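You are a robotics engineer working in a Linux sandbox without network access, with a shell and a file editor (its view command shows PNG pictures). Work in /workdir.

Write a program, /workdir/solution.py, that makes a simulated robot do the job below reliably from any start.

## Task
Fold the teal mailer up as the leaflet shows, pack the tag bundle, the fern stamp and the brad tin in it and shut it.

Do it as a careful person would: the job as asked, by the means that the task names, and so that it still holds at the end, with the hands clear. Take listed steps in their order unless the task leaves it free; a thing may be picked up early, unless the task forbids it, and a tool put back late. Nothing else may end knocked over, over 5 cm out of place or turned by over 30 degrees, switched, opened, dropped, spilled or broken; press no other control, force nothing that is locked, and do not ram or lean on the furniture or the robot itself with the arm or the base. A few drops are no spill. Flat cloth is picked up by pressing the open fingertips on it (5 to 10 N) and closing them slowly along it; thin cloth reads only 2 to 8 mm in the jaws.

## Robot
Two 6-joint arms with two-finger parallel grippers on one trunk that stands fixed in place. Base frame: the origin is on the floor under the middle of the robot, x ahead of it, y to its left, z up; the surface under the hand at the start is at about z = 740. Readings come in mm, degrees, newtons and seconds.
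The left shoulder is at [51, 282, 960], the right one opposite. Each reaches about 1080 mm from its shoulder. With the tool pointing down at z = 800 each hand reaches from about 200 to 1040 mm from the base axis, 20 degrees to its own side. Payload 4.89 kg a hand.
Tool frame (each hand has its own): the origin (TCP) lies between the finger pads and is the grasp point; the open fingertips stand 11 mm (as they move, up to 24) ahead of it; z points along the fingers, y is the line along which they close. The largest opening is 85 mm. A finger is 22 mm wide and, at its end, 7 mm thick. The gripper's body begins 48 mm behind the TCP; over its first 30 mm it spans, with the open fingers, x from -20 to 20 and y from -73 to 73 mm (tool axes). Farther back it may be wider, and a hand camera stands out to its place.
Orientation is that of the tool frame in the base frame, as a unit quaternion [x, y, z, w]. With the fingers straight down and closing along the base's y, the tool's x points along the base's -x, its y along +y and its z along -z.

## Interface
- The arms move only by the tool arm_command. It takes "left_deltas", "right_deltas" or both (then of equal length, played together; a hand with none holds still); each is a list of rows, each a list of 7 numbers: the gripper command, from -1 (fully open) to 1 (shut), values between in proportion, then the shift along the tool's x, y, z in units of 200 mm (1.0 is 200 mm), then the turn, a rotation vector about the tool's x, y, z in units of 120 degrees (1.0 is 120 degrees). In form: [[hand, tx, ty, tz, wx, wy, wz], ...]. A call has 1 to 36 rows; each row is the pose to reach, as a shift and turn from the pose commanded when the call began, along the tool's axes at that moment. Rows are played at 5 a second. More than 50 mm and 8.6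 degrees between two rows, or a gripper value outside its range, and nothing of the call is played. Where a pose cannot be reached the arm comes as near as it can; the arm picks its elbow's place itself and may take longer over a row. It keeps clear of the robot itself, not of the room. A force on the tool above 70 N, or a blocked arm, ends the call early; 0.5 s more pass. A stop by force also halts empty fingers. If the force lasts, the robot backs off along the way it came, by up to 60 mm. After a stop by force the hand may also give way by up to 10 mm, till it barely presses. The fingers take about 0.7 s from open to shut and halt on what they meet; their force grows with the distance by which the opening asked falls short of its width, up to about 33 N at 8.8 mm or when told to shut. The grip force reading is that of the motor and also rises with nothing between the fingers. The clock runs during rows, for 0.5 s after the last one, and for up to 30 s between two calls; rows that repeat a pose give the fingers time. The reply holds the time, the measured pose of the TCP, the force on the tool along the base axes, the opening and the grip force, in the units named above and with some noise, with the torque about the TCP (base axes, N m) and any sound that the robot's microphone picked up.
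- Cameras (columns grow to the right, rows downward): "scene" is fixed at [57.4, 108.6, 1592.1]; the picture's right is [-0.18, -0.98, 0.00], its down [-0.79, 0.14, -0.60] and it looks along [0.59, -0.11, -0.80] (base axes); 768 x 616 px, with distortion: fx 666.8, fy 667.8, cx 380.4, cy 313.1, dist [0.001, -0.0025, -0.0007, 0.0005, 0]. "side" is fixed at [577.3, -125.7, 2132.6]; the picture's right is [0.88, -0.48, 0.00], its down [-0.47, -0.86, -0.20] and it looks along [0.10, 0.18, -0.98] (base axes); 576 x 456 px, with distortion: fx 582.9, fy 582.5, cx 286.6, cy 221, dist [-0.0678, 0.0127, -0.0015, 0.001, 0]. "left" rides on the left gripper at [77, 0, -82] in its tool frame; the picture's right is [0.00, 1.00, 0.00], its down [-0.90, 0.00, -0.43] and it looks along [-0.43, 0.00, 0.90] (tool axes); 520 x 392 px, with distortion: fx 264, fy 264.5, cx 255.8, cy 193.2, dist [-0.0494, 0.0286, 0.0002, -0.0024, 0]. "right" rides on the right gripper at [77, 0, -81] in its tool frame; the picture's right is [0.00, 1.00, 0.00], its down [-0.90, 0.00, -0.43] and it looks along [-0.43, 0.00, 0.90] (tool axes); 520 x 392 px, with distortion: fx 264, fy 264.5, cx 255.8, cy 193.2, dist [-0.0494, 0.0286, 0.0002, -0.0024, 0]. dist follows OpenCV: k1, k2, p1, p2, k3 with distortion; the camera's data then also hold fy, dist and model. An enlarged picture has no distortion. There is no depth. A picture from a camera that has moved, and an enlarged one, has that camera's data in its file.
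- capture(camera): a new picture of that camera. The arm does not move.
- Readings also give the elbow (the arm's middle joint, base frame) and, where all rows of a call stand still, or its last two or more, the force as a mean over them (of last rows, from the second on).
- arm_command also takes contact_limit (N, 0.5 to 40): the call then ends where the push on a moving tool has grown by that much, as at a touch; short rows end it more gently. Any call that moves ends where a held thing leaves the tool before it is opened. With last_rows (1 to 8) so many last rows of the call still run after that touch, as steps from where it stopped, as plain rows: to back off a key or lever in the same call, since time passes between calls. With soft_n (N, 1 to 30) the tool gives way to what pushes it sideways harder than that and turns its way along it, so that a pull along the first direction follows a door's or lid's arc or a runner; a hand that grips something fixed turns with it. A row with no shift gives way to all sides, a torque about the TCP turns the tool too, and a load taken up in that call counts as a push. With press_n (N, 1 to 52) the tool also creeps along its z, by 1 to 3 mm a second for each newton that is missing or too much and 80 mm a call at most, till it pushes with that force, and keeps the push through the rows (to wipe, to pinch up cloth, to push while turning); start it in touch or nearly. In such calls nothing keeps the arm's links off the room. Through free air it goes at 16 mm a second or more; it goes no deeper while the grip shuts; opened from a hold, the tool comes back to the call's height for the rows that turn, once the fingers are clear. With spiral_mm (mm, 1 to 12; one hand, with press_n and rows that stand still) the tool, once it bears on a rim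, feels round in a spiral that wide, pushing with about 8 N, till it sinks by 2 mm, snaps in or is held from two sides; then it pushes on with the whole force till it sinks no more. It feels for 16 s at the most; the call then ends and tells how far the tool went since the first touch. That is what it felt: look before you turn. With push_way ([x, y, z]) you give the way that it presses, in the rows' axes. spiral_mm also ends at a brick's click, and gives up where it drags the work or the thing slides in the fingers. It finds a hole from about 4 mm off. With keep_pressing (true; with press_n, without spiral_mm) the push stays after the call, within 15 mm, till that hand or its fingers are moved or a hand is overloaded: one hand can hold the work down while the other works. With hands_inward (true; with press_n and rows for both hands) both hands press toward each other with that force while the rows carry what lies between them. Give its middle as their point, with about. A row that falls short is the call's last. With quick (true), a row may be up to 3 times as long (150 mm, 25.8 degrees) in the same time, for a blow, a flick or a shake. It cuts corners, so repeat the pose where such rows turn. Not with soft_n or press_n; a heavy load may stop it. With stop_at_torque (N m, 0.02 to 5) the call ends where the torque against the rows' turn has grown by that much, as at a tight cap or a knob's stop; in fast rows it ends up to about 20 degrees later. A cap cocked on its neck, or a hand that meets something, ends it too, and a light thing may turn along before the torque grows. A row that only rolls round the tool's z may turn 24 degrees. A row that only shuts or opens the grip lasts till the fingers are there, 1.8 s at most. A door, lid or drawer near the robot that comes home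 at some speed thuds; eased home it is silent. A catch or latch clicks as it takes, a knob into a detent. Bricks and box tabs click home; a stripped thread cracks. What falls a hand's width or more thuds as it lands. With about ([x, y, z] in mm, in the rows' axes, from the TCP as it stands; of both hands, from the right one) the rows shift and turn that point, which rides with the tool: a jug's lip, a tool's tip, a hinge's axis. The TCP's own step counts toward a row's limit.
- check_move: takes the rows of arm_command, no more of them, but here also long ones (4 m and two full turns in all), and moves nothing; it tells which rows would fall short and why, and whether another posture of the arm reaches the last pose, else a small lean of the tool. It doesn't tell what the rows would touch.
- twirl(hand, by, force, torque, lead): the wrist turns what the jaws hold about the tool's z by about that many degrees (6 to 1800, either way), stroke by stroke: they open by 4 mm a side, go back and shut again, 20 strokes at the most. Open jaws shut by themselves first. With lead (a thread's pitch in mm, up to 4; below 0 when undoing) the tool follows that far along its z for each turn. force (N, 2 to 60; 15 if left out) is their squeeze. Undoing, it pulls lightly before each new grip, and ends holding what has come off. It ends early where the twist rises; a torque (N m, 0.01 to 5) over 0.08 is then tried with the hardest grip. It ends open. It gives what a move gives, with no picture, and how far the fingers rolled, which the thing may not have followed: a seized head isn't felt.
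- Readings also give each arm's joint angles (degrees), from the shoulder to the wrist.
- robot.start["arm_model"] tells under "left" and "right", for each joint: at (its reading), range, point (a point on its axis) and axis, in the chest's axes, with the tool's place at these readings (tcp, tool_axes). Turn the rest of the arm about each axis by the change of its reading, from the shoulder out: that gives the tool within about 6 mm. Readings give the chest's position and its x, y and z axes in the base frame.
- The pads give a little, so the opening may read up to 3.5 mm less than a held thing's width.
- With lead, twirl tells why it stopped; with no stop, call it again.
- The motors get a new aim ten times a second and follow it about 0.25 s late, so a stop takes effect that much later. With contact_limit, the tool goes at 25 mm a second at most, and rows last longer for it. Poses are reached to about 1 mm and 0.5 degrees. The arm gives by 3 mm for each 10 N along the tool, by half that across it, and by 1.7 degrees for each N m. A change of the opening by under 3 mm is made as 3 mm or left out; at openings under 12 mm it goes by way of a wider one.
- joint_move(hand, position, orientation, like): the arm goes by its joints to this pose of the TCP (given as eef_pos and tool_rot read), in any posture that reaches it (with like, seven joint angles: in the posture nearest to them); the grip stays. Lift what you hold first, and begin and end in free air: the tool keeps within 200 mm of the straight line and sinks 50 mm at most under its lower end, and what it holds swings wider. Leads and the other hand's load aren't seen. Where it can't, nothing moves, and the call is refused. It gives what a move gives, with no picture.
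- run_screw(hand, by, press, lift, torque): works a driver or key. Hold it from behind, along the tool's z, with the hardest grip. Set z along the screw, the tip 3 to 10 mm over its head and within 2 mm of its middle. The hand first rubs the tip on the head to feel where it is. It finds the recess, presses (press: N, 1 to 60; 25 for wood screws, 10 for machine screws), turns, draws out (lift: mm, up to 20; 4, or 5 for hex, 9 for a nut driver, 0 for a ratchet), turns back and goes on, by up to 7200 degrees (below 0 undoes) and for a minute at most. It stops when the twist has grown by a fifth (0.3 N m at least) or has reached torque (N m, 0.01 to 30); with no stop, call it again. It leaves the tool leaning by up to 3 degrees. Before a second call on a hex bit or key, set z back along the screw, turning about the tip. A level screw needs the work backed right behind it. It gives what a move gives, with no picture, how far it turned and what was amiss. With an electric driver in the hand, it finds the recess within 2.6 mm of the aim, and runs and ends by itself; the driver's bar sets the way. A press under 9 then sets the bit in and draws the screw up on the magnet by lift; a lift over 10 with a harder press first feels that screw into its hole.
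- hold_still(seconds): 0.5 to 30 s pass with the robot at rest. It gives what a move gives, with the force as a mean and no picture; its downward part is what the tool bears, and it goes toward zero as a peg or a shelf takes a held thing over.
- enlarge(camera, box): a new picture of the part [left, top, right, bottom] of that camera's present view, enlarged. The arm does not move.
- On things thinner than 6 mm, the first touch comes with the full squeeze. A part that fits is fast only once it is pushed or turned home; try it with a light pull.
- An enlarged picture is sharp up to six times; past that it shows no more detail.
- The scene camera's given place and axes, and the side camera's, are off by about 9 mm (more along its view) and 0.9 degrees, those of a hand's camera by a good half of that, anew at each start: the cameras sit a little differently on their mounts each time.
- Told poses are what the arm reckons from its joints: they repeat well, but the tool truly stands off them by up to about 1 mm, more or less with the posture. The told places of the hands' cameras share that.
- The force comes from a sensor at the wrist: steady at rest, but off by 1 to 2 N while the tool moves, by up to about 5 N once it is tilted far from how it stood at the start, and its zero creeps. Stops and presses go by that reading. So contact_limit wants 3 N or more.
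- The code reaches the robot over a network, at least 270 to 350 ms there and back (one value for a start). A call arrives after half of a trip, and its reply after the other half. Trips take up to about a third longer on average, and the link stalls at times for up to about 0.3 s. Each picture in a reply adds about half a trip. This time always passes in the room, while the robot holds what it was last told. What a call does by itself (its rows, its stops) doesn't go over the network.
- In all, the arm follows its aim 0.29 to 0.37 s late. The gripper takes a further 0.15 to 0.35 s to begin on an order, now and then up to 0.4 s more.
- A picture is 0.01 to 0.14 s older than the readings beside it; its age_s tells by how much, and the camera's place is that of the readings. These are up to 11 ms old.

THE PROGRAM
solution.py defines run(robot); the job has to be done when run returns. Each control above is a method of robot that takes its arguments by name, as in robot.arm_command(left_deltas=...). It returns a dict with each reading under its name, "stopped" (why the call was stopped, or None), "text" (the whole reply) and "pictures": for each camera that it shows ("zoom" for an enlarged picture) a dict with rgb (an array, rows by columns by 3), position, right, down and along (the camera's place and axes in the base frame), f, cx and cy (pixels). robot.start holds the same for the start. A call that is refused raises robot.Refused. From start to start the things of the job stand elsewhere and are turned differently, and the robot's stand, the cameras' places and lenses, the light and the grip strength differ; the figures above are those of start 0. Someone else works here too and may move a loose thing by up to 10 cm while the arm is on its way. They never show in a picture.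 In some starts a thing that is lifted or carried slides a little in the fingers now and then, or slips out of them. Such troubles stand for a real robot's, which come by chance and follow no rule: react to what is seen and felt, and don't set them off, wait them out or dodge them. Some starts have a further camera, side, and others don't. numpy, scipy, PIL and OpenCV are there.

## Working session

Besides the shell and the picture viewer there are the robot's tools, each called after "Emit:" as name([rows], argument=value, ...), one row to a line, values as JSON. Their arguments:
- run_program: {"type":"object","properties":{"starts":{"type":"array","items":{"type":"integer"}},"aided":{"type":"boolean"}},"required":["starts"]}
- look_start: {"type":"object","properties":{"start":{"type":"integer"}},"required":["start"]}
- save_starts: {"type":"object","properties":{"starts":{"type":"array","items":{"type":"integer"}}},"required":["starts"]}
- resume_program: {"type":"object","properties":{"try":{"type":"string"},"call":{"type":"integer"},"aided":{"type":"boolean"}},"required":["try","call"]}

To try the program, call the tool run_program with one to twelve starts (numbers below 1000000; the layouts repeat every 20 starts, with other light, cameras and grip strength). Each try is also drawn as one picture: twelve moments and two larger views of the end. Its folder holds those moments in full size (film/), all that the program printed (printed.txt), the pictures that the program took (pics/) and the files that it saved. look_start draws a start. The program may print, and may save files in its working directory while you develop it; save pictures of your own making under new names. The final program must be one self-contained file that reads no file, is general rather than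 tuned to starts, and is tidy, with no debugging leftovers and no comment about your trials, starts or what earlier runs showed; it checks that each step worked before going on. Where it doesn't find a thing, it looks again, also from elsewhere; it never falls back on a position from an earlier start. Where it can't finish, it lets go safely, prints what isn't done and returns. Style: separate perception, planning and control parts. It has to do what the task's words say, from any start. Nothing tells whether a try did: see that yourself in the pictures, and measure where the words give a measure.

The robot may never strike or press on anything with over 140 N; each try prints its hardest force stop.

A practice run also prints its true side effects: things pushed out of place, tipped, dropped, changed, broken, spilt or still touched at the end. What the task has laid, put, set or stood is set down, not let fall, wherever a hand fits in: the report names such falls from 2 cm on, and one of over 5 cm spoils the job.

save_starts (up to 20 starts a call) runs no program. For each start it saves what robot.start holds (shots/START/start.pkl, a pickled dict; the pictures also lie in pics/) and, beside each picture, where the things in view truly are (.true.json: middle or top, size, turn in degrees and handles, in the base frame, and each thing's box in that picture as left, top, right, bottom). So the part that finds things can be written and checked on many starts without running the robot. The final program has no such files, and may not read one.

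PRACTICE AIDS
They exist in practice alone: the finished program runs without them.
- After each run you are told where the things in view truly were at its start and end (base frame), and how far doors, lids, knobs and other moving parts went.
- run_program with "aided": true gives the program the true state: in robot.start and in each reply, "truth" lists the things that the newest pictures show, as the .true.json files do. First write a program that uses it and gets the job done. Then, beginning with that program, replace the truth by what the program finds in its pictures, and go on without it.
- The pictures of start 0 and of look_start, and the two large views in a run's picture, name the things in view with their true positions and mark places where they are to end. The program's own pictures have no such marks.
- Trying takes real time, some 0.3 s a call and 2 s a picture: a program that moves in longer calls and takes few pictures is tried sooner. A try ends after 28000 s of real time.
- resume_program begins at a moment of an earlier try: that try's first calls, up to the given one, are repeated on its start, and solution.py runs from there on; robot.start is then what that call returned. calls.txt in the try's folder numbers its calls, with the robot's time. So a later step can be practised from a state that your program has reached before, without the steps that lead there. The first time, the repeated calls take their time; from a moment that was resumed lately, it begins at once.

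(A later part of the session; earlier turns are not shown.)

```bash
cd /workdir; ls; wc dev/parts/*; cat dev/parts/p1_geometry.py dev/parts/p2_perception.py
```

```text
dev
log.txt
pics
runs
shots
solution.py
start0
tmp
  448  2391 17952 dev/parts/p1_geometry.py
  320  1994 17039 dev/parts/p2_perception.py
  700  3527 29015 dev/parts/p3_planning.py
  266  1341 12010 dev/parts/p4_control.py
  296  1220 13332 dev/parts/p5_job.py
 2030 10473 89348 total
"""Fold a roll-end mailer from its flat blank, pack three things in it and shut it.

Parts: geometry (the mailer, the robot, the room), perception, planning, control, and the job.
Lengths are in mm, angles in degrees, forces in N.

The mailer's frame has its origin under the middle of the base panel, u to the right, v toward the
lid and z up.  A `side` is -1 for the mailer's left and +1 for its right.
"""
import itertools
import re
from collections import Counter
from dataclasses import dataclass, field, replace
from functools import cached_property

import cv2
import numpy as np
from scipy import ndimage
from scipy.optimize import least_squares
from scipy.sparse.csgraph import dijkstra
from scipy.spatial.distance import cdist
from scipy.spatial.transform import Rotation

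# ======================================================================================
# Geometry
# ======================================================================================

TABLE_Z = 740.0
HANDS = ("left", "right")
SIDES = (-1, 1)
U, V, UP = np.eye(3)


class Trouble(Exception):
    """A step did not go as planned."""


def other(hand):
    return "left" if hand == "right" else "right"


def unit(vector):
    return np.asarray(vector, float) / np.linalg.norm(vector)


def sin(degrees):
    return np.sin(np.radians(degrees))


def cos(degrees):
    return np.cos(np.radians(degrees))


def wrap(degrees):
    return (degrees + 180.0) % 360.0 - 180.0


def heading(degrees):
    return np.array([cos(degrees), sin(degrees), 0.0])


def turn(axis, degrees):
    """Rotation matrix about a unit axis."""
    x, y, z = axis
    cross = np.array([[0.0, -z, y], [z, 0.0, -x], [-y, x, 0.0]])
    return np.eye(3) + sin(degrees) * cross + (1 - cos(degrees)) * cross @ cross


def leaning(toward, degrees):
    """The upright direction, tipped toward a level direction."""
    return UP * cos(degrees) + np.asarray(toward, float) * sin(degrees)


def outside_by(points, outline):
    """How far 2-D points lie outside a convex outline (below 0 inside)."""
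    outline = np.asarray(outline, float)
    along = np.roll(outline, -1, axis=0) - outline
    offset = points[..., None, :] - outline
    share = np.clip((offset * along).sum(-1) / (along * along).sum(-1), 0, 1)
    distance = np.linalg.norm(offset - share[..., None] * along, axis=-1).min(-1)
    hand = offset[..., 0] * along[:, 1] - offset[..., 1] * along[:, 0]
    return np.where((hand > 0).all(-1) | (hand < 0).all(-1), -distance, distance)


def rectangle(left, near, right, far):
    return [(left, near), (right, near), (right, far), (left, far)]


class Frame:
    """Axes (as columns) and an origin, both in the base frame."""

    def __init__(self, axes, origin):
        self.axes, self.origin = axes, origin

    def point(self, local):
        return self.origin + np.asarray(local, float) @ self.axes.T

    def vector(self, local):
        return np.asarray(local, float) @ self.axes.T

    def local(self, point):
        return (np.asarray(point, float) - self.origin) @ self.axes


@dataclass(frozen=True)
class Place(Frame):
    """A frame that lies on the table."""
    x: float
    y: float
    yaw: float

    @cached_property
    def axes(self):
        return turn(UP, self.yaw)

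    @cached_property
    def origin(self):
        return np.array([self.x, self.y, TABLE_Z])

    def at(self, place):
        return replace(self, x=place.x, y=place.y, yaw=place.yaw)

    def place(self, x, y, yaw):
        """The place that has these coordinates in this frame."""
        return Place(*self.point((x, y, 0))[:2], wrap(self.yaw + yaw))

    def distance(self, place):
        """How far apart two places are, a degree counting as two millimetres."""
        return np.hypot(self.x - place.x, self.y - place.y) + 2 * abs(wrap(self.yaw - place.yaw))


# ---- the mailer ----------------------------------------------------------------------

CARD = 3.0
HALF_DEPTH = 51.5
WALL = 67.0
LID = 99.8
EAR_HINGE = 85.0
EAR = 47.0
SIDE_HINGE = 88.2
WALL_TOP = 6.9
INNER_WALL = 65.3
WING_HINGE = 77.0
LID_HINGE = np.array([0.0, HALF_DEPTH, WALL + CARD / 2])


@dataclass(frozen=True)
class Panel:
    """A stiff part of the blank: the panel it hangs on, its hinge and its outline, all as laid flat."""
    parent: object
    hinge: tuple
    outward: tuple
    outline: list


def blank_panels():
    def mirrored(outline, su, sv=1):
        return [(su * u, sv * v) for u, v in outline]

    tuck = [(71.5, 218.3), (71.5, 256), (65, 271.5), (49.5, 278)]
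    ear = [(85, 55.2), (131.5, 55.2), (131.5, 101), (108, 115.5), (85, 116)]
    wing = [(77, 122), (85, 122), (112, 138), (134, 164), (134, 191), (77, 211)]
    inner = [(162.1, -48.9), (227.4, -46), (227.4, 46), (162.1, 48.9)]
    panels = {
        "base": Panel(None, (0, 0), (0, 1), rectangle(-88.2, -51.5, 88.2, 51.5)),
        "front": Panel("base", (0, -51.5), (0, -1), rectangle(-85, -118.4, 85, -51.5)),
        "back": Panel("base", (0, 51.5), (0, 1), rectangle(-85, 51.5, 85, 118.5)),
        "lid": Panel("back", (0, 118.5), (0, 1), rectangle(-77, 118.5, 77, 218.3)),
        "tuck": Panel("lid", (0, 218.3), (0, 1), tuck + mirrored(tuck[::-1], -1)),
    }
    for s in SIDES:
        out = (s, 0)
        panels["front ear", s] = Panel("front", (s * 85, 0), out, mirrored(ear, s, -1))
        panels["back ear", s] = Panel("back", (s * 85, 0), out, mirrored(ear, s))
        panels["wing", s] = Panel("lid", (s * 77, 0), out, mirrored(wing, s))
        panels["outer", s] = Panel("base", (s * 88.2, 0), out, mirrored(rectangle(88.2, -52.9, 155.2, 52.9), s))
        panels["top", s] = Panel(("outer", s), (s * 155.2, 0), out, mirrored(rectangle(155.2, -50, 162.1, 50), s))
        panels["inner", s] = Panel(("top", s), (s * 162.1, 0), out, mirrored(inner, s))
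    return panels


PANELS = blank_panels()
OUTLINES = {name: np.column_stack([p.outline, np.zeros(len(p.outline))]) for name, p in PANELS.items()}


@dataclass(frozen=True)
class Mailer(Place):
    """Where the mailer lies and how far its hinges are folded (0 where not named)."""
    angles: dict = field(default_factory=dict)

    def angle(self, name):
        return self.angles.get(name, 0.0)

    def folded(self, angles):
        return replace(self, angles={**self.angles, **angles})

    @cached_property
    def panels(self):
        """For each panel the frame in which its mid-plane has the coordinates of the flat blank."""
        frames = {None: Frame(self.axes, self.origin + UP * CARD / 2)}
        for name, panel in PANELS.items():
            frames[name] = parent = frames[panel.parent]
            if self.angle(name):
                fold = turn((panel.outward[1], -panel.outward[0], 0.0), self.angle(name))
                hinge = np.array([*panel.hinge, 0.0])
                frames[name] = Frame(parent.axes @ fold, parent.point(hinge - fold @ hinge))
        del frames[None]
        return frames

    def loose_hinges(self):
        """The hinges that are bent and not held by a finished side wall."""
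        held = [(part, side) for side in SIDES if self.angle(("outer", side)) > 80
                for part in ("outer", "top", "inner", "front ear", "back ear")]
        return [name for name, angle in self.angles.items() if abs(angle) > 3 and name not in held]

    def corners(self):
        return np.vstack([frame.point(OUTLINES[name]) for name, frame in self.panels.items()])

    def clearance(self, balls):
        """How far each ball is from the panels that stand up from the table."""
        gap = np.full(balls.shape[:-1], np.inf)
        for name, frame in self.panels.items():
            if frame.point(OUTLINES[name])[:, 2].max() > TABLE_Z + 10:
                local = frame.local(balls[..., :3])
                nearest = np.clip(local, OUTLINES[name].min(0), OUTLINES[name].max(0))
                gap = np.minimum(gap, np.linalg.norm(local - nearest, axis=-1) - CARD / 2 - balls[..., 3])
        return gap


# ---- the things to pack, and the room ------------------------------------------------

@dataclass(frozen=True)
class Item:
    """A thing to pack: its size, the coloured patches of its top, and where and how the hand puts it in the mailer.

    `mark` is where along the thing its most striking patch lies.
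    """
    size: tuple
    patches: list
    spot: tuple
    lean: float
    round: bool = False
    mark: float = 0.0

    @property
    def outline(self):
        return rectangle(-self.size[0] / 2, -self.size[1] / 2, self.size[0] / 2, self.size[1] / 2)


ITEMS = {
    "tag bundle": Item((90, 44, 16), [("buff", [(-45, -12), (-34, -22), (-7, -22), (-7, 22), (-34, 22), (-45, 12)]),
                                      ("pink", rectangle(-7, -22, 27, 22)), ("buff", rectangle(27, -22, 45, 22))],
                       spot=(14, 2, 90), lean=12, mark=10),
    "fern stamp": Item((46, 32, 17), [("buff", rectangle(-23, -16, 23, 16))], spot=(-15, 26, 0), lean=22),
    "brad tin": Item((44, 44, 16), [("purple", [19.5 * heading(a)[:2] for a in range(0, 360, 20)])],
                     spot=(-15, -20, 0), lean=3, round=True),
}

TABLE_OUTLINE = rectangle(-435, -265, 435, 265)
LEAFLET_SIZE, LEAFLET_SLOPE = (420, 305), 60


def solid(frame, faces):
    """A convex body, from the outward normal and the offset of each of its faces in a frame."""
    normals = frame.vector([normal for normal, _ in faces])
    return normals, np.array([offset for _, offset in faces]) + normals @ frame.origin


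def block(frame, half_x, half_y, top):
    return solid(frame, [(U, half_x), (-U, half_x), (V, half_y), (-V, half_y), (UP, top)])


@dataclass(frozen=True)
class Scene:
    """What is known of the room. The table's y points to the wall behind it, the leaflet's y to its back.

    `items` holds the places of the things that lie on the table, `packed` the names of those in the tray.
    """
    table: Place = None
    leaflet: Place = None
    mailer: Mailer = None
    items: dict = field(default_factory=dict)
    packed: frozenset = frozenset()

    @cached_property
    def solids(self):
        solids = [block(Place(0, 0, 0), 160, 520, 65)]
        solids += [block(place, ITEMS[name].size[0] / 2, ITEMS[name].size[1] / 2, ITEMS[name].size[2])
                   for name, place in self.items.items()]
        if self.table:
            right, back = TABLE_OUTLINE[2]
            wall, door = solid(self.table, [(-V, -back)]), solid(self.table, [(-V, 60 - back), (U, -right - 300)])
            bench = solid(self.table, [(-U, -right - 80), (UP, 260)])
            leaflet = solid(self.leaflet, [(U, LEAFLET_SIZE[0] / 2), (-U, LEAFLET_SIZE[0] / 2), (-V, 0),
                                           (leaning(-V, LEAFLET_SLOPE), 0), (UP, LEAFLET_SIZE[1] * sin(LEAFLET_SLOPE))])
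            solids += [wall, door, bench, leaflet]
        return solids

    def clearance(self, balls):
        """How far each ball is from the furniture and the loose items."""
        gaps = [(balls[..., :3] @ normals.T - offsets).max(-1) for normals, offsets in self.solids]
        return np.min(gaps, axis=0) - balls[..., 3]

    def on_table(self, points):
        """How far points lie within the table's edges."""
        return -outside_by(self.table.local(points)[..., :2], TABLE_OUTLINE)

    def without(self, item):
        return replace(self, items={name: place for name, place in self.items.items() if name != item})


# ---- the robot -----------------------------------------------------------------------

OPEN = 85.0
SHOULDER = np.array([60.0, -420.0, 960.0])
UPPER_ARM, FOREARM, WRIST_OFFSET, WRIST_DROP, TOOL_LENGTH = 425.0, 392.0, 134.0, 100.0, 242.0
JOINT_LOW = np.array([-170.0, -95, 2, -66, 12, -175])
JOINT_HIGH = np.array([170.0, 112, 164, 273, 168, 175])
MIRROR = np.array([1.0, -1.0, 1.0])
HAND_CAMERA = np.array([77.0, 0.0, -82.0])


def finger_reach(opening):
    """How far the fingertips stand ahead of the TCP."""
    return 24.0 - (57.2 - np.sqrt(57.2 ** 2 - ((opening - 10.0) / 2) ** 2)) * 13 / 14


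@dataclass(frozen=True, eq=False)
class Pose:
    """A tool pose in the base frame, with the opening of the fingers."""
    position: np.ndarray
    axes: np.ndarray
    opening: float

    def moved(self, shift):
        return replace(self, position=self.position + shift)

    def drawn_back(self, distance):
        return self.moved(-distance * self.axes[:, 2])

    def opened(self, opening):
        return replace(self, opening=opening)

    def tips(self):
        return self.position + self.axes[:, 2] * finger_reach(self.opening)

    def toward(self, goal, share):
        spin = Rotation.from_matrix(self.axes.T @ goal.axes).as_rotvec()
        return Pose(self.position + (goal.position - self.position) * share,
                    self.axes @ Rotation.from_rotvec(spin * share).as_matrix(), goal.opening)

    def angle_to(self, goal):
        return np.degrees(np.arccos(np.clip((np.trace(self.axes.T @ goal.axes) - 1) / 2, -1, 1)))


def tool_at(frame, tips, back, across, opening, flip=1, finger=0):
    """The pose whose fingertips lie at `tips`, given like the directions in `frame`.

    The hand stands off along `back` and closes along `across`; flip = -1 turns it half round.
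    With finger = +1 or -1 the pad on that side of `across` is put there, not the middle of the two.
    """
    z = -unit(back)
    y = unit(across - z * (z @ across))
    position = np.asarray(tips, float) - finger * opening / 2 * y - finger_reach(opening) * z
    y = y * flip
    x = np.array([y[1] * z[2] - y[2] * z[1], y[2] * z[0] - y[0] * z[2], y[0] * z[1] - y[1] * z[0]])
    return Pose(frame.point(position), frame.axes @ np.column_stack([x, y, z]), opening)


def dot(a, b):
    return (a * b).sum(-1)


def arm_plane(swing):
    """The level directions along and across the plane that the arm bends in."""
    zero = np.zeros_like(swing)
    return np.stack([cos(swing), sin(swing), zero], -1), np.stack([-sin(swing), cos(swing), zero], -1)


def inverse_kinematics(hand, poses):
    """Joint angles with the elbow up, one row a pose; NaN where it is out of reach."""
    mirror = MIRROR if hand == "left" else np.ones(3)
    position = np.array([p.position for p in poses]) * mirror
    x, z = (np.array([p.axes[:, k] for p in poses]) * mirror for k in (0, 2))
    wrist = position - TOOL_LENGTH * z - SHOULDER
    with np.errstate(invalid="ignore"):
        swing = np.degrees(np.arctan2(wrist[:, 1], wrist[:, 0])
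                           - np.arcsin(WRIST_OFFSET / np.hypot(wrist[:, 0], wrist[:, 1])))
        along, across = arm_plane(swing)
        pitch = np.arctan2(-dot(z, along), -z[:, 2])
        drop = along * np.cos(pitch)[:, None] - UP * np.sin(pitch)[:, None]
< truncated lines 406-498 >
...f, pixels, z):
        """The points at height z that pixels show."""
        flat = (np.asarray(pixels, float) - self.middle) / self.focal
        rays = np.concatenate([flat, np.ones_like(flat[..., :1])], -1) @ self.axes
        return self.position + rays * (z - self.position[2]) / np.minimum(rays[..., 2:], -1e-3)

    def shows(self, pixels, border=0):
        return ((pixels >= border) & (pixels <= np.array([self.width, self.height]) - 1 - border)).all(-1)

    def sample(self, image, pixels, order=0):
        return ndimage.map_coordinates(image, [pixels[..., 1], pixels[..., 0]], order=order, mode="nearest")

    def fill(self, polygons):
        mask = np.zeros((self.height, self.width), np.uint8)
        for polygon in polygons:
            corners = np.clip(self.project(polygon), -2e4, 2e4) * 16
            cv2.fillConvexPoly(mask, cv2.convexHull(corners.astype(np.int32)), 1, shift=4)
        return mask > 0

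    def cover(self, balls):
        """The part of the picture that balls cover, with a margin."""
        ring = np.array([heading(a)[:2] for a in range(0, 360, 30)])
        discs = []
        for *centre, radius in balls:
            sight = centre - self.position
            if sight @ self.axes[2] > 0.5 * radius and np.linalg.norm(sight) > 1.5 * radius:
                right = unit(np.cross(self.axes[1], sight))
                discs.append(centre + (1.15 * radius + 2) * ring @ np.array([right, np.cross(unit(sight), right)]))
        return self.fill(discs)

    def read(self, image, points, outside=0.0):
        """The values of an image of this view where it shows a 2-D array of points."""
        pixels = self.project(points).astype(np.float32)
        return cv2.remap(image.astype(np.float32, copy=False), pixels[..., 0], pixels[..., 1], cv2.INTER_LINEAR,
                         borderValue=outside)

    def vote(self, mask):
        """+1 where a mask holds, -1 where it does not, 0 where the robot may be in the way."""
        return np.where(self.hidden, 0, np.where(mask, 1, -1)).astype(np.float32)


def level_grid(x, y, half_size, step):
    """Points on the table's plane in a square about (x, y)."""
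    ticks = np.arange(-half_size, half_size + step / 2, step)
    return np.array([(x + dx, y + dy, TABLE_Z) for dx in ticks for dy in ticks])


def search(score, place, half_size, half_turn, steps):
    """The best place within a window and its score, on ever finer grids of (mm, degrees).

    score(origins, axes) rates a set of places that are turned alike.
    """
    for step, turn_step in steps:
        origins = level_grid(place.x, place.y, half_size, step)
        yaws = place.yaw + np.arange(-half_turn, half_turn + turn_step / 2, turn_step)
        scores = np.array([score(origins, turn(UP, yaw)) for yaw in yaws])
        row, column = np.unravel_index(scores.argmax(), scores.shape)
        place = place.at(Place(*origins[column, :2], wrap(yaws[row])))
        half_size, half_turn = 1.5 * step, min(half_turn, turn_step)
    return place, scores.max()


def template_score(evidence):
    """A score for `search` from (view, image, points of the template, their weights)."""
    def score(origins, axes):
        return sum(view.read(image, origins[:, None] + points @ axes.T) @ weights
                   for view, image, points, weights in evidence)
    return score


# ---- the mailer ----------------------------------------------------------------------

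def edge_samples(outline, spacing=6.0):
    """Points along an outline, and its direction there."""
    points, directions = [], []
    for a, b in zip(outline, np.roll(outline, -1, axis=0)):
        count = int(np.linalg.norm(b - a) / spacing)
        points += [a + (b - a) * (k + 0.5) / count for k in range(count)]
        directions += [unit(b - a)] * count
    return np.array(points), np.array(directions)


def area_samples(outline, spacing=22.0):
    low, high = outline.min(0), outline.max(0)
    counts = np.round((high - low)[:2] / spacing).astype(int)
    points = [low + (high - low) * ((i + 0.5) / counts[0], (j + 0.5) / counts[1], 0)
              for i in range(counts[0]) for j in range(counts[1])]
    points = np.reshape(points, (-1, 3))
    return points[outside_by(points[:, :2], outline[:, :2]) < 0]


EDGE_SAMPLES = {name: edge_samples(outline) for name, outline in OUTLINES.items()}
AREA_SAMPLES = {name: area_samples(outline) for name, outline in OUTLINES.items()}


def near_faces(view, mailer):
    """For each panel the offset from its mid-plane to the face that the camera sees."""
    return {name: UP * CARD / 2 * np.sign(frame.local(view.position)[2]) for name, frame in mailer.panels.items()}


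def silhouette(view, mailer):
    faces = near_faces(view, mailer)
    return view.fill(frame.point(OUTLINES[name] + faces[name]) for name, frame in mailer.panels.items())


def overlap(views, mailer):
    """How well the model's silhouette agrees with the teal around it: 1 if wholly, 0 if not at all."""
    both = either = 0
    for view in views:
        model = silhouette(view, mailer)
        around = cv2.dilate(model.view(np.uint8), np.ones((15, 15), np.uint8)) > 0
        both += (model & view.teal).sum()
        either += ((model | view.teal) & around & ~view.hidden).sum()
    return both / max(either, 1)


def search_mailer(views, mailer, half_size, half_turn):
    """The place within a window at which most of the model falls on teal."""
    shape = mailer.local(np.vstack([frame.point(AREA_SAMPLES[name]) for name, frame in mailer.panels.items()]))
    shape = shape[::max(1, len(shape) // 120)]
    score = template_score([(view, view.vote(view.teal), shape, np.ones(len(shape))) for view in views])
    return search(score, mailer, half_size, half_turn, [(16, 6), (4, 1.5)])[0]


def likeliest(views, models):
    """The model with most teal, and least else, in its silhouette; where the pictures do not tell, the first."""
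    votes = [view.vote(view.teal) for view in views]
    scores = [sum(vote[silhouette(view, model)].sum() for view, vote in zip(views, votes)) for model in models]
    scores[0] += 150
    return models[np.argmax(scores)]


def match_edges(view, mailer, reach):
    """Pair points on the model's silhouette with the nearest teal boundary within `reach` pixels."""
    faces = near_faces(view, mailer)
    mask = silhouette(view, mailer)
    offsets = np.arange(-reach - 3.0, reach + 3.1, 0.5)
    matches = []
    for name, frame in mailer.panels.items():
        local, directions = EDGE_SAMPLES[name]
        local = local + faces[name]
        pixels = view.project(frame.point(local))
        tangents = view.project(frame.point(local + directions)) - pixels
        normals = tangents[:, ::-1] * (1, -1) / np.maximum(np.linalg.norm(tangents, axis=1), 1e-6)[:, None]
        ahead, behind = (np.array([view.sample(mask, pixels + s * k * normals) for k in (2, 3, 5)]) for s in SIDES[::-1])
        normals = np.where(ahead[0, :, None], -normals, normals)
        on_rim = (ahead[:2].all(0) & ~behind.any(0)) | (behind[:2].all(0) & ~ahead.any(0))
        lines = pixels[:, None] + offsets[:, None] * normals[:, None]
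        profile = view.sample(view.greenness, lines, order=1)
        teal = view.sample(view.teal, lines)
        drop = (profile[:, :-12] - profile[:, 12:]) * (teal[:, :-12] & ~teal[:, 12:])
        slope = (profile[:, 4:-8] - profile[:, 8:-4]) * (drop > 10) * np.exp(-(offsets[6:-6] / (2 * reach)) ** 2)
        window = slope.argmax(1)[:, None] + np.arange(13)
        step = np.take_along_axis(profile, window, 1)
        share = np.clip((step - step[:, -1:]) / np.maximum(step[:, :1] - step[:, -1:], 1), 0, 1)
        found = offsets[window[:, 0]] + 0.5 * (share.sum(1) - 0.5)
        unseen = np.take_along_axis(view.sample(view.hidden, lines), window, 1).any(1)
        good = on_rim & (slope.max(1) > 3) & ~unseen & view.shows(pixels + found[:, None] * normals, 4)
        if good.any():
            matches.append((name, local[good], normals[good], dot(pixels, normals)[good] + found[good]))
    return matches


def fit_mailer(views, mailer, unsure=(), mounts=None, cameras=(), reaches=(10, 5, 3)):
    """Fit the model's silhouette to the pictures by its place, its loose hinges and the mounts of some cameras.

    The hinges named as `unsure` give more readily than the others.
    """
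    hinges = mailer.loose_hinges()
    mount_spread = np.array([0.6, 0.6, 0.6, 6.0, 6.0, 6.0])
    first = 3 + len(hinges)
    values = np.concatenate([[mailer.x, mailer.y, mailer.yaw], [mailer.angle(name) for name in hinges],
                             *(mounts.get(camera, np.zeros(6)) for camera in cameras)])
    prior = np.concatenate([values[:first], np.zeros(6 * len(cameras))])
    spread = np.concatenate([[20.0, 20.0, 10.0], [2.5 if name in unsure else 1.0 for name in hinges],
                             np.tile(mount_spread, len(cameras))])

    def model(values):
        for camera, error in zip(cameras, values[first:].reshape(-1, 6)):
            mounts[camera] = error.copy()
        for view in views:
            if view.camera in cameras:
                view.mount(mounts[view.camera])
        return Mailer(*values[:3], {**mailer.angles, **dict(zip(hinges, values[3:first]))})

    def misfit(values, matches, scale):
        frames = model(values).panels
        errors = [dot(view.project(frames[name].point(local)), normals) - found
                  for view, found_here in zip(views, matches) for name, local, normals, found in found_here]
        tamed = [np.sign(error) * scale * np.sqrt(np.log1p((error / scale) ** 2)) for error in errors]
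        return np.concatenate(tamed + [(values - prior) / spread])

    for reach in reaches:
        mailer = model(values)
        matches = [match_edges(view, mailer, reach) for view in views]
        values = least_squares(misfit, values, args=(matches, reach / 4), x_scale=spread, max_nfev=10).x
    return model(values)


# ---- the room and the items ----------------------------------------------------------

def find_table(views, near, half_size, half_turn):
    """The table's top, which is bluer than the floor, the wall and the bench around it."""
    rim, directions = edge_samples(np.column_stack([TABLE_OUTLINE, np.zeros(4)]), 45)
    blues = [np.where(view.hidden | view.teal, np.nan, np.log(view.rgb[..., 2] + 10)) for view in views]

    def contrast(gap):
        def score(origins, axes):
            inner, outer = (origins[:, None] + (rim + s * gap * np.cross(UP, directions)) @ axes.T for s in (1, -1))
            steps = [view.read(blue, inner, np.nan) - view.read(blue, outer, np.nan) for view, blue in zip(views, blues)]
            return np.nansum(np.clip(steps, -0.1, 0.4), axis=(0, 2))
        return score

    table = search(contrast(14), near, half_size, half_turn, [(16, 2)])[0]
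    table = search(contrast(4), table, 24, 2, [(4, 0.5)])[0]
    return table if table.local(np.zeros(3))[1] < 0 else table.place(0, 0, 180)


def find_leaflet(views, table):
    """The middle of the leaflet's foot, from its three rows of three green drawings on bare paper."""
    drawn = [(a + da, b + db) for a in (-135, 0, 135) for b in (54, 138, 222) for da in (-18, 18) for db in (-12, 12)]
    bare = [(a, b) for a in (-198, -70, 70, 198) for b in (30, 75, 120, 160, 250)]
    bare += [(a, b) for a in (-160, -110, -25, 25, 110, 160) for b in (4, 285)]
    points = np.array([(a, b * cos(LEAFLET_SLOPE), b * sin(LEAFLET_SLOPE)) for a, b in drawn + bare])
    weights = np.array([1.0] * len(drawn) + [-1.0] * len(bare))
    score = template_score([(view, view.vote(view.greenness > 0), points, weights) for view in views])
    return search(score, table, 350, 40, [(12, 4), (3, 1)])[0]


def colour_masks(view, table):
    """Where a view shows the colours of the items' tops, with the table's colour taken as white."""
    ground = level_grid(table.x, table.y, 500, 10)
    pixels = view.project(ground[outside_by(table.local(ground)[:, :2], TABLE_OUTLINE) < -10])
    pixels = pixels[view.shows(pixels) & ~view.sample(view.hidden | view.teal, pixels)].astype(int)
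    if len(pixels) < 20:
        return dict.fromkeys(("buff", "pink", "purple"), np.zeros(view.teal.shape, np.float32))
    colours = view.rgb[pixels[:, 1], pixels[:, 0]]
    white = np.median(colours[colours[:, 2] >= np.median(colours[:, 2])], axis=0)
    red, green, blue = cv2.split(cv2.GaussianBlur(view.rgb / white.astype(np.float32), (0, 0), 0.7))
    masks = {"buff": (blue < 0.87 * green) & (red > 0.95 * green) & (red < 1.33 * green) & (green > 0.5),
             "pink": (red > 1.33 * green) & (blue > 0.85 * green) & (blue < 1.25 * green) & (green > 0.33),
             "purple": (blue > 1.22 * green) & (red > 1.1 * green) & (green > 0.2)}
    return {colour: mask.astype(np.float32) for colour, mask in masks.items()}


def item_template(item, spacing, height):
    """For each patch its colour, points on and around it, and weights that sum to 1 over all patches."""
    patches = []
    for colour, outline in item.patches:
        low, high = np.min(outline, axis=0) - 6, np.max(outline, axis=0) + 6
        counts = np.round((high - low) / spacing).astype(int)
        points = low + (np.indices(counts).reshape(2, -1).T + 0.5) / counts * (high - low)
        patches.append((colour, np.column_stack([points, np.full(len(points), height + item.size[2])]),
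                        np.clip(-outside_by(points, outline) * 2 / spacing, -1, 1)))
    total = sum(weights[weights > 0].sum() for _, _, weights in patches)
    return [(colour, points, weights / total) for colour, points, weights in patches]


def find_item(views, scene, name, near, half_size, height=0.0):
    """An item's place within a window, or None. `height` is that of what it lies on."""
    item = ITEMS[name]
    masks = [colour_masks(view, scene.table) for view in views]

    def score(spacing):
        template = item_template(item, spacing, height)
        match = template_score([(view, mask[colour], points, weights)
                                for view, mask in zip(views, masks) for colour, points, weights in template])

        def allowed_match(origins, axes):
            allowed = scene.on_table(origins) > -10
            for other_name, place in scene.without(name).items.items():
                allowed &= outside_by(place.local(origins)[:, :2], ITEMS[other_name].outline) > 8
            scores = np.full(len(origins), -1.0)
            if allowed.any():
                scores[allowed] = match(origins[allowed], axes)
            return scores
        return allowed_match

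    half_turn = 0 if item.round else 180
    place = search(score(7), near, half_size, half_turn, [(6, 15)])[0]
    guesses = [place, place.place(2 * item.mark, 0, 180)] if item.mark else [place]
    place, likeness = max((search(score(2.5), guess, 6, half_turn / 15, [(2, 4), (0.5, 1)]) for guess in guesses),
                          key=lambda found: found[1])
    return place if likeness > 0.45 else None
```

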